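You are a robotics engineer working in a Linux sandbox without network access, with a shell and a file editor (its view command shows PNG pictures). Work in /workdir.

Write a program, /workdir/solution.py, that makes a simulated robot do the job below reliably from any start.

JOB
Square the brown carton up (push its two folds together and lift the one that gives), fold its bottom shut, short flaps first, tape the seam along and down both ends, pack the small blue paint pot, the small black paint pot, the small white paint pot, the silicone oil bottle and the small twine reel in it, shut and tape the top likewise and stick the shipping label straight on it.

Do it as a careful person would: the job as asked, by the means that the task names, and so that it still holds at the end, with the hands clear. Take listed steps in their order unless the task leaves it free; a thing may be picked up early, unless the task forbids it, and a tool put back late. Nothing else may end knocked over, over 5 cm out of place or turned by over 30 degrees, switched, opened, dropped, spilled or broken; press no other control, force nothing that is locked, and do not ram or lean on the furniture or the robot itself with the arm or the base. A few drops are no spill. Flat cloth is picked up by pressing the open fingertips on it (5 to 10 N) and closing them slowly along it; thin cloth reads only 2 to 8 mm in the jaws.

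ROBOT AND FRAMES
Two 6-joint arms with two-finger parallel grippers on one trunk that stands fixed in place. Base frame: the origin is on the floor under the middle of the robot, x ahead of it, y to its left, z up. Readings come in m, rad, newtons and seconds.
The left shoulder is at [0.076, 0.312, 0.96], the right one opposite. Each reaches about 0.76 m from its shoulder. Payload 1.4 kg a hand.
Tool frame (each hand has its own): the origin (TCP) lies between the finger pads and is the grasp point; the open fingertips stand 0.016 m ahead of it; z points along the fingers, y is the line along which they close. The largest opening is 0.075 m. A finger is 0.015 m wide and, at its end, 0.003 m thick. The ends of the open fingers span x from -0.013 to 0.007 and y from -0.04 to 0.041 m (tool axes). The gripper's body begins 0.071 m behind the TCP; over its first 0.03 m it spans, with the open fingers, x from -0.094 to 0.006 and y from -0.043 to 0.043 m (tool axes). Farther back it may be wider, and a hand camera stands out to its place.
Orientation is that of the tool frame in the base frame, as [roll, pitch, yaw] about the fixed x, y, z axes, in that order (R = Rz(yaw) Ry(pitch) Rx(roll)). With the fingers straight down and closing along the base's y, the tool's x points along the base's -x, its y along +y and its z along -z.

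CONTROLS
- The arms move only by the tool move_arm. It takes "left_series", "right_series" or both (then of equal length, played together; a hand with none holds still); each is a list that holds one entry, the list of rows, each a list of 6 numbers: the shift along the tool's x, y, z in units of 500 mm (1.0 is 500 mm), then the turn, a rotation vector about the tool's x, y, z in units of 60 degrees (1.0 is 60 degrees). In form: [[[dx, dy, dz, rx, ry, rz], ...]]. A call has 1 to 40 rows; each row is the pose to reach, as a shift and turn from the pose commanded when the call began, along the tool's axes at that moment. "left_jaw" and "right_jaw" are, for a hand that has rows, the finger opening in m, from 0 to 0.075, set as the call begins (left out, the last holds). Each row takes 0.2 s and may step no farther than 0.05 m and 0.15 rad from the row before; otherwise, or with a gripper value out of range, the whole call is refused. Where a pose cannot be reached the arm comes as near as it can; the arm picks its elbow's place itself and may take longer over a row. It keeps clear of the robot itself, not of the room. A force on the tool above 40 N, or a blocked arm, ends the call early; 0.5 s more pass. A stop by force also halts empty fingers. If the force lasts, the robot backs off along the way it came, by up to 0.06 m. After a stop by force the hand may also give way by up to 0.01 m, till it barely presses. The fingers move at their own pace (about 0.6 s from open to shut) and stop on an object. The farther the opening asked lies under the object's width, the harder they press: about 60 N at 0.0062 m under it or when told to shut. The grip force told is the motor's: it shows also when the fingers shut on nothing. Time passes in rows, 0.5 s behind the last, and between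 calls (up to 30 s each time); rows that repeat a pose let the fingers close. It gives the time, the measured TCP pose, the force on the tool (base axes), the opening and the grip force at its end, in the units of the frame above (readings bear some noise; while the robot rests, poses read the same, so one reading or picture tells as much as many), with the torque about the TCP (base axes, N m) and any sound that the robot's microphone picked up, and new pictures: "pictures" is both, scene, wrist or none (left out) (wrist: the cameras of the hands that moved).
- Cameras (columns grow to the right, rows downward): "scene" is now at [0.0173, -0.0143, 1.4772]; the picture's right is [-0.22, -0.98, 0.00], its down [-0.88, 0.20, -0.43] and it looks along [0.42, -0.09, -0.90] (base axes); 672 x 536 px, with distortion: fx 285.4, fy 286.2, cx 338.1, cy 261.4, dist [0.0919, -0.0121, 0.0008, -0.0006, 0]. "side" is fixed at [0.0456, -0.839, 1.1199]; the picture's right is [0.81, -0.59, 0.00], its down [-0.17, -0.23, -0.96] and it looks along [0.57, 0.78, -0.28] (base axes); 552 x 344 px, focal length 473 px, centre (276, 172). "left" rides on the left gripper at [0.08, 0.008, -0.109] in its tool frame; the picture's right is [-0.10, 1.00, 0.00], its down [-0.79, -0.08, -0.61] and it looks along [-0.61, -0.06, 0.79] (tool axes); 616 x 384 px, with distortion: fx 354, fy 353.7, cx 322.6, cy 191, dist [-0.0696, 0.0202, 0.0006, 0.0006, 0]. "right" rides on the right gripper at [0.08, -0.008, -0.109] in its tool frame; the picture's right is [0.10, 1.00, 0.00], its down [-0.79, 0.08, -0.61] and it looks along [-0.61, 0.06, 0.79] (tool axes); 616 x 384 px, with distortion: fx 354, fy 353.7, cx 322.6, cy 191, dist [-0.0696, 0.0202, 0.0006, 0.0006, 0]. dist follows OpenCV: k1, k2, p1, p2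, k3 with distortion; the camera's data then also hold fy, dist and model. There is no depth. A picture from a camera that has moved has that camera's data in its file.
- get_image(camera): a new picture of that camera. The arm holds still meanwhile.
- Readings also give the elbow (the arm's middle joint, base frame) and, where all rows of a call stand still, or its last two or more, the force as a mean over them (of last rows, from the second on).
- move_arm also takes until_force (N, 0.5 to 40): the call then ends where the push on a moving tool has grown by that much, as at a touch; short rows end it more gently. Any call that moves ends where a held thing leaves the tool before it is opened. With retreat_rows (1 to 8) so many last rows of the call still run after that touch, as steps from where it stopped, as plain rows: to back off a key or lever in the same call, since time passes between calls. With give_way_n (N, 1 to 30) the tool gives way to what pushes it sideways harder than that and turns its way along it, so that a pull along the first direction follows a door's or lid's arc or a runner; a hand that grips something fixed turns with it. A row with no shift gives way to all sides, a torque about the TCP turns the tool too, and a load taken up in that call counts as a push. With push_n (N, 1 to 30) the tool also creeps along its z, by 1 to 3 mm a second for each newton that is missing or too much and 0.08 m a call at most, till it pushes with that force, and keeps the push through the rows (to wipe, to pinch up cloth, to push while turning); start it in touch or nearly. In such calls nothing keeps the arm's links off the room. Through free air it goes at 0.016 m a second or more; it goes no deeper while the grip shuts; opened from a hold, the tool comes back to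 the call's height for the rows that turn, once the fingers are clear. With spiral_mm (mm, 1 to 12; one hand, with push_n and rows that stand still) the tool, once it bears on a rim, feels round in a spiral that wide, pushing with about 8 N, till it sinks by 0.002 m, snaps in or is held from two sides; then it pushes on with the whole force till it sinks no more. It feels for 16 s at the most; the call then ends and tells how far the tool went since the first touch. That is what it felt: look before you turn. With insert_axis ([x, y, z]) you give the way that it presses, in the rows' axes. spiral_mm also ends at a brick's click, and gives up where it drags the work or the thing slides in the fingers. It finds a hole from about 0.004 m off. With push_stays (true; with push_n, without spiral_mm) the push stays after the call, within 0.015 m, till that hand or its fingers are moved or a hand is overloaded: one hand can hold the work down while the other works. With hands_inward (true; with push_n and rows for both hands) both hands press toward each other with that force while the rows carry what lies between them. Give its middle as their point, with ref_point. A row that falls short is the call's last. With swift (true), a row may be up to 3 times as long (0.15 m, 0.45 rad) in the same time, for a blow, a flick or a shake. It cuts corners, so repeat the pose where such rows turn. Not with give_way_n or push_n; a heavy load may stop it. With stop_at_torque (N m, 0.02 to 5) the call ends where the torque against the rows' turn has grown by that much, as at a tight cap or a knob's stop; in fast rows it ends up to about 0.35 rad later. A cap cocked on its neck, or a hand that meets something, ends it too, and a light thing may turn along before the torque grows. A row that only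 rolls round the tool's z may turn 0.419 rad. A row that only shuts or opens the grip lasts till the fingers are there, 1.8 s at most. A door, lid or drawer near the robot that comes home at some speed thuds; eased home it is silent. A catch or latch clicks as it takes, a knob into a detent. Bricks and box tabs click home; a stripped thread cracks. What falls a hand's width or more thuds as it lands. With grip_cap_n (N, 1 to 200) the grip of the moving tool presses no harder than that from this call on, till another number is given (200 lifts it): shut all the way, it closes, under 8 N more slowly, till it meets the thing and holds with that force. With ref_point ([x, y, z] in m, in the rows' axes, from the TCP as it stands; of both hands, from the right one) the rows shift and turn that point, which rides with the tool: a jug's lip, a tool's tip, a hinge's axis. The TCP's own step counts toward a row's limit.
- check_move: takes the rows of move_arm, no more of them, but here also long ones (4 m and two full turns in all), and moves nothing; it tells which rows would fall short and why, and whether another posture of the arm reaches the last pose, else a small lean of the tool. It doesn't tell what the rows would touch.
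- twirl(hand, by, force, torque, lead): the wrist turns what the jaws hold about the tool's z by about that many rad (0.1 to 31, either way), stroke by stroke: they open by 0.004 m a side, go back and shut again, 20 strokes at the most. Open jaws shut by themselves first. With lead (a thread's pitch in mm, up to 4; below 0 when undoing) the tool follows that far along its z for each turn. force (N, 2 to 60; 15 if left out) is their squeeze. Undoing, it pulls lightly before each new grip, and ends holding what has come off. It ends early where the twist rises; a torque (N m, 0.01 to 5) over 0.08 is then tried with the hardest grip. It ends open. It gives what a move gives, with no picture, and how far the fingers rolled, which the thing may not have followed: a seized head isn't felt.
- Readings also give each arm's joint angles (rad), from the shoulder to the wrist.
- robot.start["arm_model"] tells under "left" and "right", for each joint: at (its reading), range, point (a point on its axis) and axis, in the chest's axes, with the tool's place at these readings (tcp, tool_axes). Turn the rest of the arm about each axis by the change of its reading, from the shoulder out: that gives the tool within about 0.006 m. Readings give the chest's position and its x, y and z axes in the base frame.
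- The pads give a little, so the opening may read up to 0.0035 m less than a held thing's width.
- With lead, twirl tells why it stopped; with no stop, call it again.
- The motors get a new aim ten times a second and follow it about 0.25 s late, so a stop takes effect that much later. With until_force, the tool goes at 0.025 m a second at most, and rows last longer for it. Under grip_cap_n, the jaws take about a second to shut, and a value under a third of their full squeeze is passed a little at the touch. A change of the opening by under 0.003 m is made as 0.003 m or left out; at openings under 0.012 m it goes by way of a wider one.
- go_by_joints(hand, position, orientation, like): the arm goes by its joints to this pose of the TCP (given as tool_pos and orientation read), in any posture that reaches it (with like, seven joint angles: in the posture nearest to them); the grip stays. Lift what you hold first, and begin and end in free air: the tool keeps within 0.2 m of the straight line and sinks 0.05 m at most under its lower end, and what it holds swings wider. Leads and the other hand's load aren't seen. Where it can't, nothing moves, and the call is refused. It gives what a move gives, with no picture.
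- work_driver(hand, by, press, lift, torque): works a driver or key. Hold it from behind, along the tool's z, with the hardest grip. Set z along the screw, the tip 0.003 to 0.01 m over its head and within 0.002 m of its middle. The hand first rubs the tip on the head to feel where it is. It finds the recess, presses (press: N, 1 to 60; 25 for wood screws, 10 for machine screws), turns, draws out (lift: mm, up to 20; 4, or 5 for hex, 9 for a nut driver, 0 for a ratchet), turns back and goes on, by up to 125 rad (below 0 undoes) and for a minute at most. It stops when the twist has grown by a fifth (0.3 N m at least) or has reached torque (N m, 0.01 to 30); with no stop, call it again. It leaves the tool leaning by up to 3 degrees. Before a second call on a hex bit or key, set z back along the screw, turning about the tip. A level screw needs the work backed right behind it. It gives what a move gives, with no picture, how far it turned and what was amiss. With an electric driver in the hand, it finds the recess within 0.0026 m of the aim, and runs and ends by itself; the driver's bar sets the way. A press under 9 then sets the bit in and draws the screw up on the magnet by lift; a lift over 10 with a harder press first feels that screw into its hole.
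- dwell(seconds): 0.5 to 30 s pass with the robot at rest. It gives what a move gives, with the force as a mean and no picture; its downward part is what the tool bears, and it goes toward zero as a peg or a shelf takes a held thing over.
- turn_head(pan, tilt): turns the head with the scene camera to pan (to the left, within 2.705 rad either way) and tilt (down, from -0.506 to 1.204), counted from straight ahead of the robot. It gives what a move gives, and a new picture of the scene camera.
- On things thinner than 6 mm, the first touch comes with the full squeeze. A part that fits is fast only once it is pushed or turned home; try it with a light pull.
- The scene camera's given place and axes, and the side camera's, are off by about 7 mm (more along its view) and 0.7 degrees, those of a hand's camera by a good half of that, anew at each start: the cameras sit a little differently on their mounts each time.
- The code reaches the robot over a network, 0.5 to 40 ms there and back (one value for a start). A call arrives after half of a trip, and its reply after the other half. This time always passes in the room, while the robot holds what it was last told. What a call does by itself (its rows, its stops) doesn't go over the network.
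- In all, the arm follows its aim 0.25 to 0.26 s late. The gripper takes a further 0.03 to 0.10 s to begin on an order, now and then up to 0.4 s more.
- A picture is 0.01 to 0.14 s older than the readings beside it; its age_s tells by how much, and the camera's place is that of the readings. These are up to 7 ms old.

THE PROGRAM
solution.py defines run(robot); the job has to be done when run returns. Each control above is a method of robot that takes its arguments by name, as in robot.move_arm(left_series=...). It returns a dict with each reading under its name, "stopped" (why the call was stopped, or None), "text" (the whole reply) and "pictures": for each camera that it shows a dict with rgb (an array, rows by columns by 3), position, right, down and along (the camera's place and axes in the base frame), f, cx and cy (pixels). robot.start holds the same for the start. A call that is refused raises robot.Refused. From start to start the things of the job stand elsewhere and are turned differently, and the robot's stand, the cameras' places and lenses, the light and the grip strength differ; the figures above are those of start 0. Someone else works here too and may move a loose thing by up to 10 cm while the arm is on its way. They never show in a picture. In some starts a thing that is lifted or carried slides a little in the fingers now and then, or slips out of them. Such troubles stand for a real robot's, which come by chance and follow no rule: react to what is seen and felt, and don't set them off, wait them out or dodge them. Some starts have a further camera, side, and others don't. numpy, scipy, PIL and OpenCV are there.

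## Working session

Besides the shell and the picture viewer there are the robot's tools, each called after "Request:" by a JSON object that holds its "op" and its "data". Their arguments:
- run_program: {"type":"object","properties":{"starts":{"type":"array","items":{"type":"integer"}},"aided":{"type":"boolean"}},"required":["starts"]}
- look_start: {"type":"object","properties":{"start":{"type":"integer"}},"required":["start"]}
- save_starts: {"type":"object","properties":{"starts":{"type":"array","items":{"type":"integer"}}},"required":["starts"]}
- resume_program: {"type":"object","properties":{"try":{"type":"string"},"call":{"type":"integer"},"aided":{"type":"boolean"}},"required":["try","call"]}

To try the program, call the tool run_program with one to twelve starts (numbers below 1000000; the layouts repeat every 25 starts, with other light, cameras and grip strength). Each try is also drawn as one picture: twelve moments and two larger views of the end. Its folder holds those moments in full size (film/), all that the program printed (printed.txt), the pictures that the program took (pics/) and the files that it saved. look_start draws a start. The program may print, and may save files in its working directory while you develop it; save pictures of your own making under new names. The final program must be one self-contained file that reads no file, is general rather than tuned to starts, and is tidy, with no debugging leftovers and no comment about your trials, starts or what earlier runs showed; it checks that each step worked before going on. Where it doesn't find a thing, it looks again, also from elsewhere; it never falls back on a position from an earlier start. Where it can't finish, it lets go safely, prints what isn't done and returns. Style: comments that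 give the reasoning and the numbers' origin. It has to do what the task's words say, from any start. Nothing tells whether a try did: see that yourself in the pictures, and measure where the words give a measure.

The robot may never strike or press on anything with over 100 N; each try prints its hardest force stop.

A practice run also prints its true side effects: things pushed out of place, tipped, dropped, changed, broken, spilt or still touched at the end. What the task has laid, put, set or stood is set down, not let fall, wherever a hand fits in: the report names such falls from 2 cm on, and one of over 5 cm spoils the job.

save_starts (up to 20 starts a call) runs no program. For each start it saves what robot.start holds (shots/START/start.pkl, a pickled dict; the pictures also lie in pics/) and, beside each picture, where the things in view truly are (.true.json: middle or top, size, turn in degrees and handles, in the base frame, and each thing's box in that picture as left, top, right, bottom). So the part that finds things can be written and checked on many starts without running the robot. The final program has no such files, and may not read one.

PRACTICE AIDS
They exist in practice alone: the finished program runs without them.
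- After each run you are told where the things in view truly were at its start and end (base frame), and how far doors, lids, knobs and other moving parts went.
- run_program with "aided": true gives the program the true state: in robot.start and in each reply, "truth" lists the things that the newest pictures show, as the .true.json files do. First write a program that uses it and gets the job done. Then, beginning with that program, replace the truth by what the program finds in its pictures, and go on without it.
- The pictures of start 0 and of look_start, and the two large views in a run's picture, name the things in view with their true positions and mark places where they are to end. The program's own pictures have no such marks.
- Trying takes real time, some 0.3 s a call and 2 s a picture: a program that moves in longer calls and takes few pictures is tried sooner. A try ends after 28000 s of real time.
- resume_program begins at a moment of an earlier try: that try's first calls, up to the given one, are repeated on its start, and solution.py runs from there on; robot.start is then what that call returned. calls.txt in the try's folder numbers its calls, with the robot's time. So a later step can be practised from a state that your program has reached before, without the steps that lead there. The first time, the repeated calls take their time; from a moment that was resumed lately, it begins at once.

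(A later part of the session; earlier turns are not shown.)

```bash
cd /workdir && cat src/p1_arm.py
```

```text
"""Square up a flat carton, shut and tape its bottom, pack it, shut and tape its top and label it.

The file has four parts: geometry, the arms, the cameras, and the job.
Lengths are in m and forces in N; joint angles are in rad, all other angles in degrees.
"""
import itertools
import re

import cv2
import numpy as np
from scipy.ndimage import map_coordinates
from scipy.optimize import least_squares
from scipy.sparse.csgraph import dijkstra
from scipy.spatial.distance import cdist
from scipy.spatial.transform import Rotation


class Trouble(Exception):
    """A step did not come off."""


class Blocked(Trouble):
    """An arm has come up against something, and the robot has taken its push away."""


# ---------------------------------------------------------------------------------------------
# Geometry
# ---------------------------------------------------------------------------------------------

ZERO = np.zeros(3)
UP = np.array([0.0, 0.0, 1.0])
CORNERS = np.array(list(itertools.product((-1.0, 1.0), repeat=3)))
TABLE = 0.74  # height of the bench


def unit(v):
    return np.asarray(v, float) / np.linalg.norm(v)


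def turn(axis, degrees):
    c, s = np.cos(np.radians(degrees)), np.sin(np.radians(degrees))
    i, j = (axis + 1) % 3, (axis + 2) % 3
    R = np.eye(3)
    R[i, i], R[i, j], R[j, i], R[j, j] = c, -s, s, c
    return R


def Rx(degrees):
    return turn(0, degrees)


def Ry(degrees):
    return turn(1, degrees)


def Rz(degrees):
    return turn(2, degrees)


def axes(z, x):
    """The rotation with this z axis whose x axis comes nearest to x."""
    z = unit(z)
    y = unit(np.cross(z, x))
    return np.c_[np.cross(y, z), y, z]


def frame(origin=ZERO, R=None):
    M = np.eye(4)
    M[:3, 3] = origin
    if R is not None:
        M[:3, :3] = R
    return M


def on_table(x, y, yaw=0.0):
    return frame([x, y, TABLE], Rz(yaw))


def inv(M):
    return frame(-M[:3, :3].T @ M[:3, 3], M[:3, :3].T)


def app(M, points):
    """Points given in the frame M, in the frame that M is given in."""
    return np.asarray(points, float) @ M[:3, :3].T + M[:3, 3]


def moved(M, shift):
    return frame(M[:3, 3] + shift, M[:3, :3])


def twist(x):
    """The frame of a shift and a rotation vector."""
    return frame(x[:3], Rotation.from_rotvec(x[3:]).as_matrix())


def turn_between(A, B):
    return Rotation.from_matrix(A[:3, :3].T @ B[:3, :3]).as_rotvec()


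def apart(A, B):
    return np.linalg.norm(A[:3, 3] - B[:3, 3])


def blend(A, B, u):
    R = A[:3, :3] @ Rotation.from_rotvec(turn_between(A, B) * u).as_matrix()
    return frame(A[:3, 3] * (1 - u) + B[:3, 3] * u, R)


def yaw_of(M):
    return np.degrees(np.arctan2(M[1, 0], M[0, 0]))


def wrapped(degrees, period=360):
    return (degrees + period / 2) % period - period / 2


class Box:
    """A cuboid round the origin of a frame."""

    def __init__(self, M, size):
        self.frame, self.half = M, np.asarray(size, float) / 2

    def corners(self):
        return app(self.frame, CORNERS * self.half)

    def distance(self, points):
        beyond = np.abs(app(inv(self.frame), points)) - self.half
        return np.linalg.norm(beyond.clip(0), axis=-1) + beyond.max(-1).clip(None, 0)


def block(foot, x, y, height):
    """A box that stands on the origin of a frame."""
    return Box(foot @ frame(UP * height / 2), [x, y, height])


def distance(points, boxes):
    return np.min([np.ones(points.shape[:-1])] + [box.distance(points) for box in boxes], axis=0)


# ---------------------------------------------------------------------------------------------
# The arms
# ---------------------------------------------------------------------------------------------

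# Links and ranges as robot.start["arm_model"] gives them, without the joint that stays locked.
SHOULDER = np.array([0.06, 0.3, 0.96])
SHOULDER_OUT, UPPER_ARM, FOREARM, FOREARM_BEND, WRIST = 0.02, 0.264, 0.25224, 0.2402, 0.074
TOOL = np.array([0.044, 0.0, 0.166])
# The elbow's range begins 0.2 rad past the stretched arm, where the arm would lose its reach.
LOW = np.array([-2.583, -1.536, FOREARM_BEND + 0.2, -1.536, 0.035, -2.059])
HIGH = np.array([3.019, 2.059, 3.054, 1.536, 3.107, 2.059])

# Each joint is a servo spring (N m/rad) with dry friction (N m). Its gear bends too (rad/N m),
# which the motor's reading does not show.
SERVO = np.array([80.0, 80.0, 80.0, 10.0, 10.0, 10.0])
FRICTION = np.array([0.27, 0.9, 0.65, 0.07, 0.055, 0.065])
GEAR = np.array([0.001, 0.001, 0.001, 0.015, 0.015, 0.015])
GIVE = 1 / SERVO + GEAR
HAND_WEIGHT, HAND_MIDDLE = 10.0, np.array([-0.038, 0.0, -0.115])

# Places on the hand, in tool axes: the middle of the fingertips, and their camera-side corner.
TIP = np.array([-0.003, 0.0, 0.016])
HEEL = np.array([0.006, 0.0, 0.016])
# A finger is a wedge: z along it, how far its back reaches along -x, and its thickness.
FINGER = np.array([(0.016, -0.012, 0.003), (0.008, -0.017, 0.005), (0.0, -0.022, 0.007),
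                   (-0.01, -0.03, 0.01), (-0.02, -0.038, 0.012), (-0.03, -0.048, 0.015),
                   (-0.04, -0.058, 0.018), (-0.05, -0.075, 0.023), (-0.058, -0.097, 0.028),
                   (-0.071, -0.097, 0.028)])
HAND_BODY = np.array(
    [(x, y, z) for x in (-0.088, -0.057, -0.025, 0.006) for y in (-0.043, 0, 0.043)
     for z in (-0.073, -0.087)]
    + [(-0.044 + 0.03 * np.cos(a), 0.03 * np.sin(a), z) for a in np.arange(8) * np.pi / 4
       for z in (-0.105, -0.125, -0.145)]
    + [(-0.095, y, -0.108) for y in (-0.015, 0.015)])
HAND_CAMERA = np.array(
    [(x, 0, -0.112) for x in (0.01, 0.035, 0.06)]
    + [(0.086 + x, y, -0.117 + z) for x, z in ((0.017, 0), (-0.017, 0), (0, 0.017), (0, -0.017))
       for y in (-0.02, 0.02)])
# Balls (x, y, z, radius) that hold the hand, and the radii of those along the links.
HAND_BALLS = np.array([(-0.005, 0, -0.01, 0.03), (-0.04, 0, -0.07, 0.06), (-0.044, 0, -0.12, 0.045),
                       (0.03, 0, -0.112, 0.025), (0.086, 0, -0.117, 0.03)])
LINK_RADII = np.array([0.036, 0.036, 0.045, 0.035, 0.05, 0.05, 0.05, 0.05, 0.055, 0.055])
TRUNK = [Box(frame([0, 0, 0.5]), [0.316, 0.75, 0.73]), Box(frame([0, 0, 0.945]), [0.18, 0.82, 0.15]),
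         Box(frame([0, 0, 1.25]), [0.14, 0.16, 0.6])]
BENCH = Box(frame([0.72, 0, TABLE - 0.1]), [1.0, 2.0, 0.2])
# About how far the hand moves for one rad of each joint.
LEVERS = np.array([0.45, 0.4, 0.35, 0.25, 0.2, 0.12])
DICE = np.random.default_rng(0)


def aim(heading, tilt, roll=0.0):
    """Fingers that lean by tilt from straight down toward a heading; roll 0: camera underneath."""
    return Rz(heading) @ Ry(-tilt) @ np.diag([-1.0, 1.0, -1.0]) @ Rz(roll)


def touching(point, R, part=TIP):
    """The tool pose that puts this part of the hand on the point."""
    return frame(point - R @ part, R)


def finger_points(opening, side):
    return np.array([(x, side * (opening / 2 + y), z) for z, back, thick in FINGER
                     for x in np.linspace(back, HEEL[0], 2 + int(-back / 0.025))
                     for y in (0, thick)])


def hand_points(opening):
    return np.r_[finger_points(opening, 1), finger_points(opening, -1), HAND_BODY, HAND_CAMERA]


class Load:
    """What a hand carries: balls that hold it, its weight and its middle, in tool axes."""

    def __init__(self, balls=(), weight=0.0, middle=ZERO):
        self.balls, self.weight, self.middle = np.reshape(balls, (-1, 4)), weight, middle


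class Posture:
    """An arm's links for rows of joint angles; side is 1 for the right arm and -1 for the left."""

    def __init__(self, side, angles):
        q = np.atleast_2d(angles)
        out = np.c_[np.cos(q[:, 0]), side * np.sin(q[:, 0]), np.zeros(len(q))]
        across = np.c_[-out[:, 1], out[:, 0], out[:, 2]]

        def link(drop):
            return np.sin(drop)[:, None] * out + np.cos(drop)[:, None] * UP

        base = np.tile(SHOULDER * [1, -side, 1], (len(q), 1))
        shoulder = base + SHOULDER_OUT * out
        elbow = shoulder + UPPER_ARM * link(q[:, 1])
        wrist = elbow + FOREARM * link(q[:, 1] + q[:, 2] - FOREARM_BEND)
        drop = q[:, 1:4].sum(1)
        ahead, under = link(drop), link(drop + np.pi / 2)
        palm = wrist + WRIST * ahead
        hand = Rotation.from_euler('XZ', side * np.c_[q[:, 4] - np.pi / 2, q[:, 5]]).as_matrix()
        self.tools = np.tile(np.eye(4), (len(q), 1, 1))
        self.tools[:, :3, :3] = R = np.stack([under, across, ahead], 2) @ hand
        self.tools[:, :3, 3] = palm + R @ TOOL
        self.pivots = np.stack([base, shoulder, elbow, wrist, palm, palm], 1)
        self.axes = np.stack([side * UP + 0 * out, across, across, across, side * under,
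                              side * R[:, :, 2]], 1)
        self.links = np.stack(
            [palm, palm - 0.05 * under, wrist, wrist - 0.04 * under + 0.03 * ahead]
            + [elbow + (wrist - elbow) * u for u in (0, 0.25, 0.5, 0.75)]
            + [shoulder + (elbow - shoulder) * u for u in (0.33, 0.66)], 1)

    def carry(self, points):
        """Points in tool axes, in the base frame."""
        return np.atleast_2d(points) @ self.tools[:, :3, :3].transpose(0, 2, 1) + self.tools[:, None, :3, 3]

    def levers(self, part):
        """How that part of the hand moves with each joint; times a force: the joints' torques."""
        return np.cross(self.axes, self.carry(part) - self.pivots)

    def sag(self):
        return GEAR * -HAND_WEIGHT * self.levers(HAND_MIDDLE)[..., 2]


def angles_for(side, tools):
    """Joint angles for tool poses; the elbow comes out overstretched where they lie too far."""
    tools = np.reshape(tools, (-1, 4, 4))
    R = tools[:, :3, :3]
    palm = tools[:, :3, 3] - R @ TOOL - SHOULDER * [1, -side, 1]
    swing = np.arctan2(palm[:, 1], palm[:, 0])
    out = np.c_[np.cos(swing), np.sin(swing), 0 * swing]
    across = np.cross(UP, out)
    drop = np.arctan2((R[:, :, 2] * out).sum(1), R[:, 2, 2]) % (2 * np.pi)
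    ahead = np.sin(drop)[:, None] * out + np.cos(drop)[:, None] * UP
    wrist = palm - SHOULDER_OUT * out - WRIST * ahead
    bend = ((wrist ** 2).sum(1) - UPPER_ARM ** 2 - FOREARM ** 2) / (2 * UPPER_ARM * FOREARM)
    bend = np.arccos(bend.clip(-1, 1)) - (bend - 1).clip(0)
    upper = (np.arctan2((wrist * out).sum(1), wrist[:, 2])
             - np.arctan2(FOREARM * np.sin(bend), UPPER_ARM + FOREARM * np.cos(bend)))
    hand = np.stack([np.cross(across, ahead), across, ahead], 1) @ R
    return np.c_[side * swing, upper, bend + FOREARM_BEND, drop - upper - bend - FOREARM_BEND,
                 np.pi / 2 + side * np.arctan2(-hand[:, 1, 2], hand[:, 2, 2]),
                 side * np.arctan2(-hand[:, 0, 1], hand[:, 0, 0])]


def spare(angles):
    """How far the joints stay from the ends of their ranges."""
    return np.minimum(angles - LOW, HIGH - angles).min(-1)


def find_route(start, goal, above, room, margin):
    """Way points in joint space along which room(angles) keeps the margin, or None.

    From an end that has less room the way has to draw clear steadily; the postures above the ends
    help with that. Detours come from a random roadmap whose edges are checked when a shortest path
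    first uses them.
    """
    ends = np.array([start, goal])
    at_ends = np.minimum(room(ends), margin) - 0.002

    def free(Q):
        return room(Q) >= np.minimum(margin, (at_ends + (0.1 + 4 * margin) * cdist(Q * LEVERS, ends * LEVERS)).min(1))

    def open_between(a, b):
        return free(np.linspace(a, b, 2 + int(np.linalg.norm((a - b) * LEVERS) / 0.012))).all()

    if open_between(start, goal):
        return [goal]
    for spread in (0.08, 0.14, 0.2):
        Q = start + DICE.uniform(-0.2, 1.2, (300, 1)).clip(0, 1) * (goal - start)
        Q += DICE.normal(size=Q.shape) * DICE.uniform(0.2, 1, (300, 1)) * spread / LEVERS.clip(0.3)
        Q = np.r_[above, Q].clip(LOW + 0.08, HIGH - 0.08)
        Q = np.r_[ends, Q[free(Q)][:120]]
        lengths, checked = cdist(Q * LEVERS, Q * LEVERS) ** 1.3, set()
        for _ in range(400):
            cost, onward = dijkstra(lengths, indices=1, return_predecessors=True)
            if np.isinf(cost[0]):
                break
            way = [0]
            while way[-1] != 1:
                way.append(onward[way[-1]])
            for i, j in zip(way, way[1:]):
                if (i, j) not in checked and not open_between(Q[i], Q[j]):
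                    lengths[i, j] = lengths[j, i] = 0
                    break
                checked.add((i, j))
            else:
                return list(Q[way[1:]])
    return None


class Arm:
    """One arm. Poses given to it and read from it are true ones, angles are the motors'."""

    def __init__(self, rig, name):
        self.rig, self.name, self.side = rig, name, 1 if name == 'right' else -1
        self.zero = np.zeros(6)  # true minus read joint angles, from the calibration
        self.load = Load()
        self.read(rig.robot.start)
        self.sent = self.reading

    def read(self, reply):
        R = Rotation.from_euler('xyz', reply[self.name + '_orientation']).as_matrix()
        self.reading = frame(reply[self.name + '_tool_pos'], R)
        self.opening, self.squeeze = reply[self.name + '_opening'], reply[self.name + '_finger_force']
        self.joints = list(reply[self.name + '_joint angles'])

    @property
    def other(self):
        return self.rig.left if self.side > 0 else self.rig.right

    @property
    def ordered(self):
        return angles_for(self.side, self.sent)[0]

    @property
    def angles(self):
        """The motors' angles, less what the servos' pull bends the gears."""
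        read = angles_for(self.side, self.reading)[0]
        return read - GEAR * SERVO * (self.ordered - read)

    @property
    def pose(self):
        return self.posture(self.angles).tools[0]

    def posture(self, angles):
        return Posture(self.side, angles + self.zero + Posture(self.side, angles + self.zero).sag())

    def solve(self, poses):
        true = angles_for(self.side, poses)
        return true - self.zero - Posture(self.side, true).sag()

    def heading(self, point):
        """The direction from the shoulder to a point."""
        return np.degrees(np.arctan2(point[1] + self.side * SHOULDER[1], point[0] - SHOULDER[0]))

    def give(self, angles, push=ZERO, part=TIP):
        """How far the joints give under the load and when the part pushes with that force."""
        at = Posture(self.side, angles)
        return GIVE * (at.levers(part)[0] @ push + at.levers(self.load.middle)[0, :, 2] * self.load.weight)

    def target(self, pose, push=ZERO, part=TIP, lag=0.0):
        """The angles to order for a pose. Out of range the part keeps its place and the hand leans."""
        q = self.solve(pose)[0]
        ahead = lag + self.give(q.clip(LOW, HIGH), push, part)
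        # An arm that trails its order by 0.1 m is taken for blocked.
        ahead *= min(1, 0.08 / (np.linalg.norm(ahead @ Posture(self.side, q).levers(ZERO)[0]) + 1e-6))
        low, high = LOW + 0.03 - ahead.clip(None, 0), HIGH - 0.03 - ahead.clip(0)
        if ((q < low) | (q > high)).any():
            def miss(angles):
                tool = self.posture(angles).tools[0]
                return np.r_[app(tool, part) - app(pose, part), 0.02 * turn_between(pose, tool)]

            best = least_squares(miss, q.clip(low + 0.01, high - 0.01), bounds=(low, high), gtol=1e-9)
            if np.linalg.norm(best.fun) > 0.015:
                raise Trouble(f'the {self.name} hand cannot reach {pose[:3, 3].round(2)}')
            q = best.x
        return q + ahead

    def lag(self, cap, push=ZERO, part=TIP):
        """How far the joints trail the order, scaled down to what a force of cap newtons would do."""
        q = self.angles
        lag = self.ordered - q - self.give(q, push, part)
        force = np.linalg.lstsq(Posture(self.side, q).levers(TIP)[0] * GIVE[:, None], lag, rcond=None)[0]
        return lag * min(1.0, cap / (np.linalg.norm(force) + 1e-6))

    def balls(self, loaded=True):
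        """Balls that hold the arm as it stands, and its load."""
        at = self.posture(self.angles)
        hand = np.r_[HAND_BALLS, self.load.balls] if loaded else HAND_BALLS
        return np.c_[np.r_[at.carry(hand[:, :3])[0], at.links[0]], np.r_[hand[:, 3], LINK_RADII]]

    def room(self, angles, boxes, opening=0.0, balls=None, behind=0.02):
        """For each row of angles the least distance from the boxes, the balls and the trunk.

        Only the parts of the fingers count whose z lies under behind.
        """
        at, hand = Posture(self.side, angles + self.zero), hand_points(opening)
        hand = np.r_[np.c_[hand, np.zeros(len(hand))][hand[:, 2] < behind], self.load.balls]
        points = np.concatenate([at.carry(hand[:, :3]), at.links], 1)
        gaps = distance(points, boxes)
        if balls is not None:
            between = cdist(points.reshape(-1, 3), balls[:, :3]) - balls[:, 3]
            gaps = np.minimum(gaps, between.min(1).reshape(gaps.shape))
        # The last five balls lie on the upper arm and the elbow, which belong next to the trunk.
        gaps[:, :-5] = np.minimum(gaps[:, :-5], distance(points[:, :-5], TRUNK))
        return (gaps - np.r_[hand[:, 3], LINK_RADII]).min(1)

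    def choose(self, options, poses_of, boxes=(), opening=0.0, behind=0.02, cost=lambda option: 0.0):
        """The option whose poses the arm takes best, and its merit less the option's cost.

        The merit is 0 with 0.12 rad to spare in the joints and 15 mm of room, and falls below that.
        """
        options = list(options)
        q = self.solve([poses_of(option) for option in options])
        joints = spare(q).reshape(len(options), -1).min(1)
        room = self.room(q.clip(LOW, HIGH), boxes, opening, behind=behind).reshape(len(options), -1).min(1)
        merits = 1.5 * (joints - 0.12).clip(None, 0) + 12 * (room - 0.015).clip(None, 0)
        merits -= [cost(option) for option in options]
        self.chosen = joints[merits.argmax()], room[merits.argmax()]  #dev
        return options[merits.argmax()], merits.max()

    def go(self, *poses, push=ZERO, part=TIP, **options):
        """Move along straight lines through the poses."""
        last, way = self.pose, []
        for pose in poses:
            pieces = 1 + int(apart(last, pose) / 0.04)
            way += [self.target(blend(last, pose, (i + 1) / pieces), push, part) for i in range(pieces)]
            last = pose
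        self.rig.play({self: way}, **options)

    def lead(self, poses, cap=8.0, push=ZERO, part=TIP, jaw=None, step=0.02):
        """Bring the hand to each pose in turn, ordering it ahead by what it trails (up to cap N)."""
        for pose in poses:
            self.rig.play({self: [self.target(pose, push, part, self.lag(cap, push, part))]}, step, jaw)

    def travel(self, pose, boxes, jaw=None):
        """Move to a pose through free air, round the boxes and the other arm."""
        if not self.load.weight and self.squeeze > 5 and self.opening > 0.001:
            self.grip(0.06)  # they have caught something by mistake
        for _ in range(4):
            if self.room(self.angles[None], boxes, self.opening)[0] < 0:
                self.go(moved(self.pose, UP * 0.03))
        opening, balls = max(self.opening, jaw or 0.0), self.other.balls()
        goal = self.target(pose)
        above = self.solve([moved(end, UP * z) for end in (self.pose, pose) for z in (0.04, 0.08)])
        # A moving arm strays from its way by up to 20 mm. Where only a narrower way is open, it goes slowly.
        for margin, step in ((0.04, 0.045), (0.018, 0.035), (0.005, 0.02)):
            way = find_route(self.angles.clip(LOW, HIGH), goal - self.give(goal), above,
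                             lambda Q: self.room(Q, [BENCH, *boxes], opening, balls), margin)
            if way is not None:
                return self.rig.play({self: [q + self.give(q) for q in way]}, step, jaw)
            print('    NARROW', D.n, self.name, margin)  #dev
        raise Trouble(f'the {self.name} arm finds no way to {pose[:3, 3].round(2)}')

    def grip(self, jaw, force=None):
        """Set the fingers and wait for them; a force caps this and all later grips."""
        cap = {} if force is None else {'grip_cap_n': force}
        self.rig.play({self: [self.ordered] * 4}, jaw=jaw, **cap)
        return self.opening


class Rig:
    """The robot: its two arms, and the calls that move them."""

    def __init__(self, robot):
        self.robot = robot
        self.left, self.right = Arm(self, 'left'), Arm(self, 'right')
        self.arms = self.left, self.right
        self.heard = ''  #dev

    def call(self, control, **arguments):
        try:
            reply = getattr(self.robot, control)(**arguments)
        except self.robot.Refused as why:
            raise Trouble(f'{control} was refused: {why}') from why
        if 'left_tool_pos' in reply:
            for arm in self.arms:
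                arm.read(reply)
        self.heard += str(reply.get('heard') or '')  #dev
        return reply

    def play(self, ways, step=0.03, jaw=None, patience=2, brushes=0, **options):
        """Move arms through equally many way points (angles), in rows of at most step metres."""
        rows = {arm: [arm.ordered] for arm in ways}
        for points in zip(*ways.values()):
            goals = {arm: q.clip(LOW + 0.005, HIGH - 0.005) for arm, q in zip(ways, points)}
            count = 1
            for arm, goal in goals.items():
                tools = Posture(arm.side, np.linspace(rows[arm][-1], goal, 11)).tools
                for A, B in zip(tools, tools[1:]):
                    # A row may turn 0.15 rad; short rows turn less in proportion.
                    turned = np.linalg.norm(turn_between(A, B)) / min(0.135, 6 * step)
                    count = max(count, int(np.ceil(10 * max(apart(A, B) / step, turned))))
            for arm, goal in goals.items():
                rows[arm] += list(np.linspace(rows[arm][-1], goal, count + 1)[1:])
        idle = {arm: [arm.ordered] for arm in self.arms if arm not in ways}
        for first in range(1, len(rows[arm]), 40):
            stopped = self.send({arm: Q[first:first + 40] for arm, Q in rows.items()}, jaw, options)
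            if not stopped:
                continue
            # Fingers that only brush past a flap count as having held it and lost it.
            brushed = 'left the tool' in stopped and not any(arm.load.weight for arm in ways)
            row = re.search(r'row (\d+)', stopped)
            if not row or not (brushed and brushes < 30 or 'short by' in stopped and patience):
                raise (Blocked if 'blocked' in stopped else Trouble)(f'a move ended early: {stopped}')
            if brushed and idle:
                self.play(idle)
            if brushed and idle and brushes % 5 == 4:
                jaw = min(arm.opening + 0.004, 0.075)  # a flap that is cocked between them stops every row
            rest = {arm: Q[first + int(row[1]) - brushed:] for arm, Q in rows.items()}
            if rest[arm]:
                self.play(rest, step, jaw, patience - (not brushed), brushes + brushed, **options)
            return

    def send(self, rows, jaw, options):
        """One call of move_arm. Returns why it ended early, or None."""
        arguments = dict(options)
        tools = {arm: [arm.sent, *Posture(arm.side, Q).tools] for arm, Q in rows.items()}
        for arm in rows:
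            arguments[arm.name + '_series'] = [[
                np.r_[app(inv(arm.sent), M[:3, 3]) / 0.5, turn_between(arm.sent, M) / (np.pi / 3)].tolist()
                for M in tools[arm][1:]]]
            if jaw is not None:
                arguments[arm.name + '_jaw'] = float(jaw)
        reply = self.call('move_arm', **arguments)
        if reply['stopped']:
            # After a stop of either arm, the rows of both count from where the hands are.
            for arm in self.arms:
                arm.sent = arm.reading
            print('    STOP' if 'left the tool' not in reply['stopped'] else '    lost', D.n, [a.name for a in rows], reply['stopped'][:90] if 'left the tool' not in reply['stopped'] else '')  #dev
            return reply['stopped']
        short = {arm: re.search(r'row (\d+).*short by ([\d.]+) m and ([\d.]+) rad', str(text))
                 for arm in rows for key, text in reply.items() if key.startswith(arm.name + ' hand')}
        short = {arm: found for arm, found in short.items() if found}
        for arm in rows:
            # A row that falls short is the call's last, for both arms.
            last = min([int(found[1]) for found in short.values()] + [len(rows[arm])])
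            before, arm.sent = tools[arm][last - 1:last + 1]
            if arm in short:
                missing = max(float(short[arm][2]) / (apart(before, arm.sent) + 0.002),
                              float(short[arm][3]) / (np.linalg.norm(turn_between(before, arm.sent)) + 0.02))
                self.order_anew(arm, blend(arm.sent, before, min(1.5 * missing, 1)))
        return next((found[0] for found in short.values()), None)

    def order_anew(self, arm, tool):
        """The robot does not tell where it aims after a row fell short, so it is given a pose outright."""
        arm.sent = tool
        try:
            self.call('go_by_joints', hand=arm.name, position=tool[:3, 3].tolist(), like=arm.joints,
                      orientation=Rotation.from_matrix(tool[:3, :3]).as_euler('xyz').tolist())
        except Trouble as why:
            print(f'The {arm.name} arm may aim some millimetres off: {why}.')

    def lead(self, pairs, cap=6.0, step=0.02):
        """Arm.lead for both hands at once, through pairs of poses (left, right)."""
        for pair in pairs:
            self.play({arm: [arm.target(pose, lag=arm.lag(cap))] for arm, pose in zip(self.arms, pair)}, step)
```

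```bash
cd /workdir && cat g.sh s.sh; cat /tmp/cp.py; cat src/dev.py; X="lost\|^(\|droop" W=260 ./g.sh 141_start153 400 520
```

```text
#!/bin/bash
# g.sh run from to : log between call numbers
awk -v a=$2 -v b=$3 '{n=($1=="=="||$1=="ck"||$1=="FAILED")?$2:$1; if(n~/^[0-9]+$/) c=n+0; if(c>=a&&c<=b) print}' runs/$1*/out.txt | grep -v "^ *ck \|${X:-zzzz}" | sed 's/np.float64//g; s/\([0-9]\)\.\([] ]\)/\1\2/g; s/  */ /g; s/\[ /[/g; s/ \]/]/g; s/see carton/C/' | cut -c1-${W:-200}
#!/bin/bash
# summary of the last n runs
for R in $(ls -d runs/* | tail -${1:-4}); do echo "# $R $(grep '^==' $R/out.txt | tail -1 | cut -c1-70)"; grep "Could not\|FAILED\|While\|GAVE\|Error\|STOP\|heard.*\(thud\|clat\|crack\)\|^   label\|SHORT\|File" $R/out.txt | cut -c1-${W:-170} | head -${N:-14}; done
"""cp.py run call call ... : pictures of these calls"""
import cv2,numpy as np,glob,re,sys
R=glob.glob('/workdir/runs/'+sys.argv[1]+'*')[0]+'/'
calls=[l.split() for l in open(R+'calls.txt')]
n=[int(c[0]) for c in calls if c[-1] in('get_image','turn_head')]
fs=sorted(glob.glob(R+'pics/*.png'),key=lambda f:int(re.search(r'(\d+)_\w+\.png',f)[1]))
m=dict(zip(n[::-1],fs[::-1])); ims=[]
for k in map(int,sys.argv[2:]):
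    k=min(m,key=lambda c:abs(c-k)); im=cv2.imread(m[k]); im=im[40:424,30:646] if 'scene' in m[k] else cv2.resize(im,(616,384)); im=im.copy(); cv2.putText(im,str(k),(5,20),0,0.7,(0,255,255),2); ims.append(im); print(k,m[k])
while len(ims)>3 and len(ims)%3: ims.append(0*ims[0])
cv2.imwrite('/workdir/v/m.png',np.vstack([np.hstack(ims[i:i+3]) for i in range(0,len(ims),3)]))
import sys,os,glob,pickle,traceback,time as _time
np.set_printoptions(precision=3,suppress=True,linewidth=220)
class D: n=0; truth={}; new={}; job=None; t=0; k=0; reply={}; pic=0
_call=Rig.call
def call(self,control,**a):
    D.n+=1; r=_call(self,control,**a); D.t=r.get('time',D.t); D.reply=r
    if control in('get_image','turn_head'): D.new={t['name']:t for t in r.get('truth') or []}; D.truth.update(D.new)
    for k in r:
        if k.startswith(('left hand','right hand')): print('    SHORT',D.n,k,str(r[k])[:200])
    if r.get('heard') and not set(str(r['heard']).replace(',',' ').split())<= {'rip'} and VERBOSE: print('    heard',D.n,r['heard'])
    return r
Rig.call=call
def overlay(p,parts,out=200,zoom=1.5):
    uv=p.project(np.concatenate([a for a,_ in parts])).clip(-200,900); u,v=(uv.min(0)+uv.max(0))/2; k=out/max(np.ptp(uv,axis=0).max()*zoom,50)
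    A=np.array([[k,0,out/2-k*u],[0,k,out/2-k*v]]); rgb=p.rgb[:,:,::-1].copy(); rgb[p.hidden]=rgb[p.hidden]//2+np.uint8([60,0,0]); im=cv2.warpAffine(rgb,A,(out,out),flags=cv2.INTER_CUBIC)
    for P,c in parts: cv2.polylines(im,[cv2.convexHull(((p.project(P)*k+A[:,2]).clip(-4000,4000)*16).astype(np.int32))],1,(0,255,0) if c else (255,0,255),1,16,4)
    return im
def keep(p,parts,tag):
    D.k+=1; im=overlay(p,parts,260); cv2.putText(im,f'{D.n} {tag}',(2,12),0,0.4,(0,255,255)); cv2.imwrite(f'o{D.n:04d}_{D.k:03d}.jpg',im)
def flaps():
    return ' '.join(f"{n.split()[2][0]}{n.split()[3][0]}={v['now']:.0f}" for n,v in sorted(D.new.items(),key=lambda x:x[0].split()[::-1]) if 'now' in v and abs(v['now'])>1 and n.split()[2:]not in(['back','wall'],['right','wall']))
def check(what,seen,p,model):
    M=seen.pose; e=''; t=D.new
    try:
        if 'carton' in what:
            c=D.job.carton
            if c is None: v=t['brown carton']; e=((M[:2,3]-v['centre'][:2])*1000).round(),round(wrapped(yaw_of(M)-v['yaw']-90,180))
            else:
                P={n.split()[2]:np.array(v['pivot']) for n,v in t.items() if n.endswith('flap')}; a,b=('left','right') if 'left' in P and 'right' in P else ('front','back'); e=((M[:3,3]-(P[a]+P[b])/2)[:2]*1000).round()
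        elif 'gun' in what: v=t['red tape gun']; e=((M[:3,3]-v['handles'][0])*1000).round(),round(wrapped(yaw_of(M)-v['yaw'],180))
        elif 'label' in what: v=t['shipping label']; e=((M[:3,3]-v['centre'])*1000).round(),round(wrapped(yaw_of(M)-v['yaw']-90,180))
        else: v=[x for n,x in t.items() if what in n][0]; e=((M[:2,3]-v['centre'][:2])*1000).round(),v['tilt']
    except (KeyError,IndexError): pass
    print(f'   {D.n} {"see" if seen.clear else "SURE" if seen.sure else "UNSURE"} {what}',M[:2,3],round(yaw_of(M)),*([seen.shape.round()] if len(seen.shape) else []),f'{seen.share:.2f} {seen.score:.2f} {seen.doubt[:2].max()*1000:.1f}','e',*(e if isinstance(e,tuple) else [e]),flaps() if 'carton' in what else '')
    keep(p,model(M,*seen.shape),what)
    if not seen.clear or KEEP: p.layers={}; pickle.dump((p.__dict__,what,M,seen.shape,t),open(f'see{D.n:04d}_{D.k:03d}.pkl','wb'))
def check_held(x,share,pics,G,G0):
    v=D.truth.get('red tape gun'); print(f'   {D.n} held',(x[:3]*1000).round(),np.degrees(x[3:]).round(1),round(share,2),'roller moved',((app(G,ROLLER)-app(G0,ROLLER))*1000).round(),v and ('e',((G[:3,3]-v['handles'][0])*1000).round(),((app(G,[0.093,0.019,0])-v['centre'])*1000).round()))
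    for p in pics: keep(p,gun(G),'held')
def trace(tag,C,look=True):
    if not VERBOSE: return
    j=D.job; s=''
    for a in j.rig.arms:
        if apart(a.pose,PARKED[a.name])>0.1: s+=f' {a.name[0]} {(app(inv(C)@a.pose,TIP)*1000).round()} o{a.opening*1000:.0f} F{np.round(D.reply.get(a.name+"_ft_force",ZERO))}'
    if look and VERBOSE>1:
        try: j.rig.call('get_image',camera='side')
        except Trouble: j.rig.call('get_image',camera='scene')
        s+=' '+flaps(); v=D.new.get('brown carton')
        if v and not('pack' in D.name or 'label' in D.name): s+=f" c{np.round(v['centre'],3)} t{v.get('tilt')}" 
    for n,v in D.new.items():
        if VERBOSE>1 and look and ('label' in n and 'label' in D.name or D.name[9:] in n and 'pack' in D.name): s+=f" {n[-3:]} {(app(inv(C),v['centre'])*1000).round()} t{v.get('tilt')} y{round(wrapped(v.get('yaw',0)-yaw_of(C),180))}"
    print(f'    {D.n} {tag}{s}')
def pack_(o):
    if isinstance(o,Item): return ('Item',ITEMS.index(o))
    if isinstance(o,(Rig,Eye,Arm)): return ('skip',)
    if isinstance(o,dict): return ('dict',[(pack_(k),pack_(v)) for k,v in o.items()])
    if isinstance(o,list): return ('list',[pack_(v) for v in o])
    if type(o).__name__ in('Standing','Load'): return ('obj',type(o).__name__,pack_(o.__dict__))
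    return ('v',o)
def unpack_(o):
    if o[0]=='Item': return ITEMS[o[1]]
    if o[0]=='dict': return {unpack_(k):unpack_(v) for k,v in o[1] if v[0]!='skip'}
    if o[0]=='list': return [unpack_(v) for v in o[1]]
    if o[0]=='obj': x=object.__new__(globals()[o[1]]); x.__dict__.update(unpack_(o[2])); return x
    return o[1]
def parts_(j): return [j,j.left,j.right,j.eye]
def save_ck(j):
    pickle.dump(dict(t=D.t,n=D.n,i=D.i,name=D.name,tool=list(j.right.reading[:3,3])+list(j.left.reading[:3,3]),state=[pack_(o.__dict__) for o in parts_(j)]),open(f'ck{D.n:04d}.pkl','wb'))
_place=Job.place_carton
def place_carton(self,*a):
    if getattr(D,'name',0): save_ck(self); print('   ck',D.n)
    return _place(self,*a)
Job.place_carton=place_carton
def run(robot):
    sys.stdout=open('out.txt','w',buffering=1); t=robot.start['time']; first=0; t0=_time.time()
    if t>0:
        for f in sorted(glob.glob('/workdir/runs/*/ck*.pkl'))[::-1]:
            c=pickle.load(open(f,'rb'))
            if abs(c['t']-t)<0.3 and np.allclose(c['tool'],robot.start['right_tool_pos']+robot.start['left_tool_pos'],atol=0.0005): break
        else:
            if not BASE: print('NO CHECKPOINT'); return
            f=glob.glob('/workdir/runs/'+BASE)[0]; c=pickle.load(open(f,'rb')); c['loose']=1
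        start=robot.start
        robot.start=dict(robot.start,pictures=pickle.load(open('/workdir/shots/0/start.pkl','rb'))['pictures'])
    j=D.job=Job(robot)
    if t>0:
        for o,s in zip(parts_(j),c['state']): o.__dict__.update(unpack_(s))
        names=[n for n,_ in j.steps()]; first=names.index(c['name']) if c['name'] in names else c['i']; D.n=c['n']; D.t=t; print('resumed',f)
        if 'loose' in c:
            j.eye.head=None
            for a in j.rig.arms: a.read(start); j.rig.order_anew(a,a.reading)
    for i,(name,step) in enumerate(j.steps()):
        if i<first: continue
        print(f'== {D.n} t{D.t:.0f} ({_time.time()-t0:.0f}s) {name}')
        D.i,D.name=i,name
        if i: save_ck(j)
        if STOP and name in STOP: break
        try:
            if not j.attempt(name,step): print('GAVE UP'); break
        except Exception: print(traceback.format_exc()); break
    else: print(f'== {D.n} t{D.t:.0f} ({_time.time()-t0:.0f}s) DONE')
_send=Rig.send
def send(self,rows,jaw,options):
    r=_send(self,rows,jaw,options)
    for a,Q in rows.items():
        T=Posture(a.side,Q[-1]).tools[0]; d=apart(T,a.reading); e=Q[-1]-angles_for(a.side,a.reading)[0]
        if d>0.1 or r and 'blocked' in r: print(f'    DEV {D.n} {a.name} {d*1000:.0f}mm {np.degrees(np.linalg.norm(turn_between(T,a.reading))):.0f}deg',e.round(2),len(Q),'STOP' if r else '')
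    return r
Rig.send=send
def trace_gun(tag):
    if VERBOSE<2: return
    j=D.job; j.rig.call('get_image',camera='scene'); v=D.new.get('red tape gun')
    if not v: j.rig.call('get_image',camera='right'); v=D.new.get('red tape gun')
    if v and tag in('hanging','swung','touched','down'):
        d=j.right.pose[:3,:3].T@(np.array(v['centre'])-v['handles'][0]); print('   gun',D.n,tag,v['handles'][0],v['centre'],'r',round(np.degrees(np.arctan2(d[0],d[2]))),'tcp',j.right.pose[:3,3],'o',round(j.right.opening*1000,1),'N',j.right.squeeze)
    elif v:
        G=inv(j.right.pose@inv(j.grip)); a,b=app(G,v['handles'][0]),app(G,v['centre']); print('   gun',D.n,tag,(a*1000).round(),(b*1000).round(),'droop',round(np.degrees(np.arctan2(a[2]-b[2],0.093)),1),'o',round(j.right.opening*1000,1),'N',j.right.squeeze,'t',round(D.t))
def true_cant(tag):
    if not CANTS: return
    j=D.job; j.rig.call('get_image',camera='scene'); v=D.new.get('red tape gun')
    if not v: j.rig.call('get_image',camera='right'); v=D.new.get('red tape gun')
    if v:
        d=j.carton.pose[:3,:3].T@(np.array(v['centre'])-v['handles'][0]); print('   cant',D.n,tag,round(np.degrees(np.arctan2(-d[0],-d[2])),1),(d*1000).round(),'read',round(np.degrees(np.arcsin(-(j.carton.pose[:3,:3].T@(j.right.pose@inv(j.grip))[:3,0])[0])),1),np.round(j.right.angles,2))
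 401 see tape gun [0.214 -0.744] -1 0.96 0.91 0.4 e [-0 -1 0] 0 
 413 held [-2 0 3] [-0 0.6 0.1] 0.76 roller moved [5 -0 -1] ('e', array([2., 0., -9]), array([1., -1., -9]))
 413 held [-2 0 3] [-0 1.7 0.1] 0.69 roller moved [2 -1 -1] ('e', array([4., 1., -10]), array([1., -1., -9]))
 heard 446 snap
 heard 11 1
 heard 447 thud
 DEV 447 right 378mm 102deg [-0.78 0.38 0.08 0.25 -0.49 0.92] 37 STOP
Could not tape the second half of the bottom seam: a move ended early: stopped in row 20 (right hand): the held thing left the tool; the commanded pose is now the measured one.
FAILED 447 ['tape_half:2240', 'put_gun:1500', 'travel:467', 'play:521']
 452 C [0.453 -0.232] 0 [89 90 90 90 90] 0.97 0.82 0.5 e 
 flaps [90 90 90 90] bb=90 fb=90 lb=99 lw=88
 458 see tape gun [0.469 -0.666] 66 0.89 0.80 1.5 e 
 458 see tape gun [0.469 -0.666] 66 0.89 0.80 1.5 e 
 carry 90 -12 [-1 0] [0.372 -0.516] -40 [0.24 0.12]
 459 see tape gun [0.47 -0.666] 66 0.89 0.80 1.5 e 
 461 UNSURE tape gun [0.483 -0.641] 65 0.25 0.61 1.2 e [8 27 2] -1 
 462 see tape gun [0.47 -0.666] 66 0.92 0.78 1.5 e [-5 2 2] 0 
Could not tape the second half of the bottom seam: the fingers missed the gun's handle.
FAILED 468 ['tape_half:2212', 'move_gun:1784', 'carry_gun:1698', 'take_gun:1448']
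 474 C [0.452 -0.232] 0 [89 90 90 90 90] 0.97 0.82 0.5 e 
 flaps [90 90 90 90] bb=90 fb=90 lb=99 lw=88
 479 see tape gun [0.468 -0.664] 66 0.89 0.80 1.5 e 
 carry 90 -12 [-1 0] [0.372 -0.516] -40 [0.27 0.12]
 480 see tape gun [0.468 -0.664] 66 0.89 0.81 1.5 e 
 482 UNSURE tape gun [0.483 -0.638] 65 0.25 0.61 1.7 e [9 28 2] -1 
 483 see tape gun [0.468 -0.664] 66 0.92 0.79 1.5 e [-6 2 2] 0 
Could not tape the second half of the bottom seam: the fingers missed the gun's handle.
FAILED 489 ['tape_half:2212', 'move_gun:1784', 'carry_gun:1698', 'take_gun:1448']
 495 C [0.452 -0.232] 0 [89 90 90 90 90] 0.97 0.82 0.5 e 
 flaps [90 90 90 90] bb=90 fb=90 lb=99 lw=88
 500 see tape gun [0.464 -0.662] 65 0.90 0.81 1.5 e 
 carry 90 -12 [-1 0] [0.372 -0.516] -40 [0.27 0.12]
 501 see tape gun [0.464 -0.662] 65 0.90 0.81 1.5 e 
 503 UNSURE tape gun [0.478 -0.637] 63 0.24 0.60 1.5 e [8 27 2] -2 
 504 see tape gun [0.464 -0.662] 65 0.89 0.79 1.5 e [-6 2 2] 0 
Could not tape the second half of the bottom seam: the fingers missed the gun's handle.
FAILED 510 ['tape_half:2212', 'move_gun:1784', 'carry_gun:1698', 'take_gun:1448']
 516 C [0.452 -0.232] 0 [89 90 90 90 90] 0.97 0.82 0.5 e 
 flaps [90 90 90 90] bb=90 fb=90 lb=99 lw=88
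```

```bash
cd /workdir && python /tmp/cp.py 141_start153 458 461 462 ; sed -n 460,470p runs/141_start153/calls.txt; ls runs/141_start153 | head -30; cat runs/141_start153/printed.txt | tail -20; cat m.py
```

```text
458 /workdir/runs/141_start153/pics/487_scene.png
461 /workdir/runs/141_start153/pics/490_right.png
462 /workdir/runs/141_start153/pics/491_scene.png
460 871.4 s move_arm
461 871.5 s get_image
462 871.7 s get_image
463 874.8 s move_arm
464 876.0 s move_arm
465 876.9 s move_arm
466 877.7 s move_arm
467 878.4 s move_arm
468 880.0 s move_arm
469 880.8 s move_arm
470 882.3 s move_arm
calls.txt
ck0037.pkl
ck0057.pkl
ck0102.pkl
ck0119.pkl
ck0166.pkl
ck0211.pkl
ck0256.pkl
ck0257.pkl
ck0355.pkl
ck0387.pkl
ck0388.pkl
film
film.png
o0004_001.jpg
o0037_002.jpg
o0037_003.jpg
o0037_004.jpg
o0037_005.jpg
o0037_006.jpg
o0037_007.jpg
o0037_008.jpg
o0039_009.jpg
o0040_010.jpg
o0042_011.jpg
o0057_012.jpg
o0058_013.jpg
o0059_014.jpg
o0061_015.jpg
o0068_016.jpg
import sys,glob,cv2,numpy as np
# m.py cols pattern... : montage of overlays
cols=int(sys.argv[1]); F=[f for p in sys.argv[2:] for f in sorted(glob.glob('runs/'+p))]
I=[cv2.resize(cv2.imread(f),(260,260)) for f in F][:15]
while len(I)%cols: I.append(I[0]*0)
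cv2.imwrite('v/m.png',np.vstack([np.hstack(I[i:i+cols]) for i in range(0,len(I),cols)]))
```

View /workdir/v/m.png

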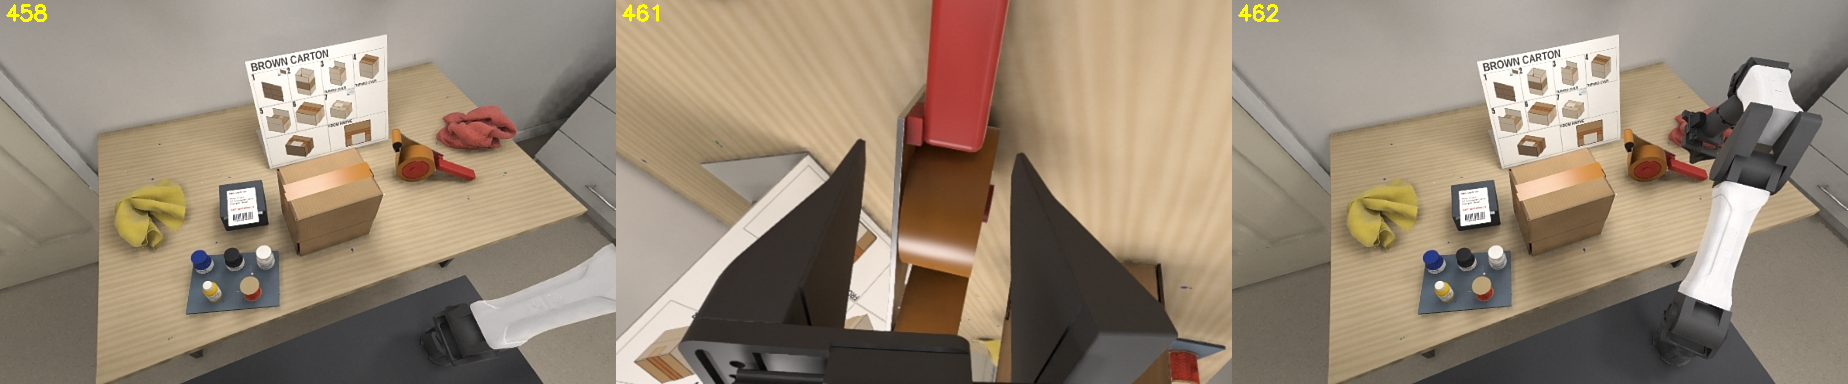

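```bash
cd /workdir && ls runs/141_start153/film runs/141_start153/pics | tail -40 | tr '\n' ' '; tail -30 runs/141_start153/out.txt | cut -c1-200; cat runs/141_start153/pics/490_right.json; ls runs/141_start153 | grep -v "^o0\|^ck"
```

```text
525_scene.json 525_scene.png 527_right.json 527_right.png 529_scene.json 529_scene.png 530_scene.json 530_scene.png 532_right.json 532_right.png 533_scene.json 533_scene.png 545_scene.json 545_scene.png 546_scene.json 546_scene.png 548_right.json 548_right.png 550_scene.json 550_scene.png 551_scene.json 551_scene.png 553_right.json 553_right.png 554_scene.json 554_scene.png 566_scene.json 566_scene.png 567_scene.json 567_scene.png 569_right.json 569_right.png 571_scene.json 571_scene.png 572_scene.json 572_scene.png 574_right.json 574_right.png 575_scene.json 575_scene.png Could not tape the second half of the bottom seam: the fingers missed the gun's handle.
FAILED 489 ['tape_half:2212', 'move_gun:1784', 'carry_gun:1698', 'take_gun:1448']
   495 see carton [ 0.452 -0.232] 0 [89. 90. 90. 90. 90.] 0.97 0.82 0.5 e  
   flaps [90. 90. 90. 90.] bb=90 fb=90 lb=99 lw=88
   500 see tape gun [ 0.464 -0.662] 65 0.90 0.81 1.5 e  
   carry 90 -12 [-1.  0.] [ 0.372 -0.516] -40 [0.27 0.12]
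   501 see tape gun [ 0.464 -0.662] 65 0.90 0.81 1.5 e  
   503 UNSURE tape gun [ 0.478 -0.637] 63 0.24 0.60 1.5 e [ 8. 27.  2.] -2 
   504 see tape gun [ 0.464 -0.662] 65 0.89 0.79 1.5 e [-6.  2.  2.] 0 
Could not tape the second half of the bottom seam: the fingers missed the gun's handle.
FAILED 510 ['tape_half:2212', 'move_gun:1784', 'carry_gun:1698', 'take_gun:1448']
   516 see carton [ 0.452 -0.232] 0 [89. 90. 90. 90. 90.] 0.97 0.82 0.5 e  
   flaps [90. 90. 90. 90.] bb=90 fb=90 lb=99 lw=88
   521 see tape gun [ 0.462 -0.66 ] 64 0.90 0.81 1.5 e  
   carry 90 -12 [-1.  0.] [ 0.372 -0.516] -40 [0.27 0.12]
   522 see tape gun [ 0.461 -0.66 ] 64 0.90 0.81 1.5 e  
   524 UNSURE tape gun [ 0.477 -0.634] 63 0.28 0.61 2.1 e [ 9. 28.  2.] -2 
   525 see tape gun [ 0.462 -0.66 ] 64 0.89 0.79 1.5 e [-6.  2.  2.] -1 
Could not tape the second half of the bottom seam: the fingers missed the gun's handle.
FAILED 531 ['tape_half:2212', 'move_gun:1784', 'carry_gun:1698', 'take_gun:1448']
   537 see carton [ 0.453 -0.232] 0 [89. 90. 90. 90. 90.] 0.97 0.82 0.5 e  
   flaps [90. 90. 90. 90.] bb=90 fb=90 lb=99 lw=88
   542 see tape gun [ 0.458 -0.656] 62 0.92 0.81 1.5 e  
   carry 90 -12 [-1.  0.] [ 0.372 -0.516] -40 [0.27 0.12]
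   543 see tape gun [ 0.457 -0.656] 62 0.92 0.82 1.5 e  
   545 UNSURE tape gun [ 0.474 -0.631] 62 0.25 0.61 1.5 e [10. 28.  2.] -1 
   546 see tape gun [ 0.457 -0.656] 62 0.90 0.80 1.5 e [-7.  3.  2.] -1 
Could not tape the second half of the bottom seam: the fingers missed the gun's handle.
FAILED 552 ['tape_half:2212', 'move_gun:1784', 'carry_gun:1698', 'take_gun:1448']
GAVE UP
{"position": [0.4106, -0.7416, 0.934], "right": [-0.8719, 0.4359, -0.2229], "down": [0.0775, 0.5726, 0.8162], "along": [0.4835, 0.6944, -0.533], "f": 354.0, "cx": 322.6, "cy": 191.0, "fy": 353.7, "dist": [-0.0696, 0.0202, 0.0006, 0.0006, 0], "model": "radial", "age_s": 0.037}calls.txt
film
film.png
out.txt
pics
printed.txt
see0119_025.pkl
see0281_053.pkl
see0281_054.pkl
see0373_070.pkl
see0373_071.pkl
see0461_090.pkl
see0482_097.pkl
see0503_104.pkl
see0524_111.pkl
see0545_118.pkl
solution.py
```

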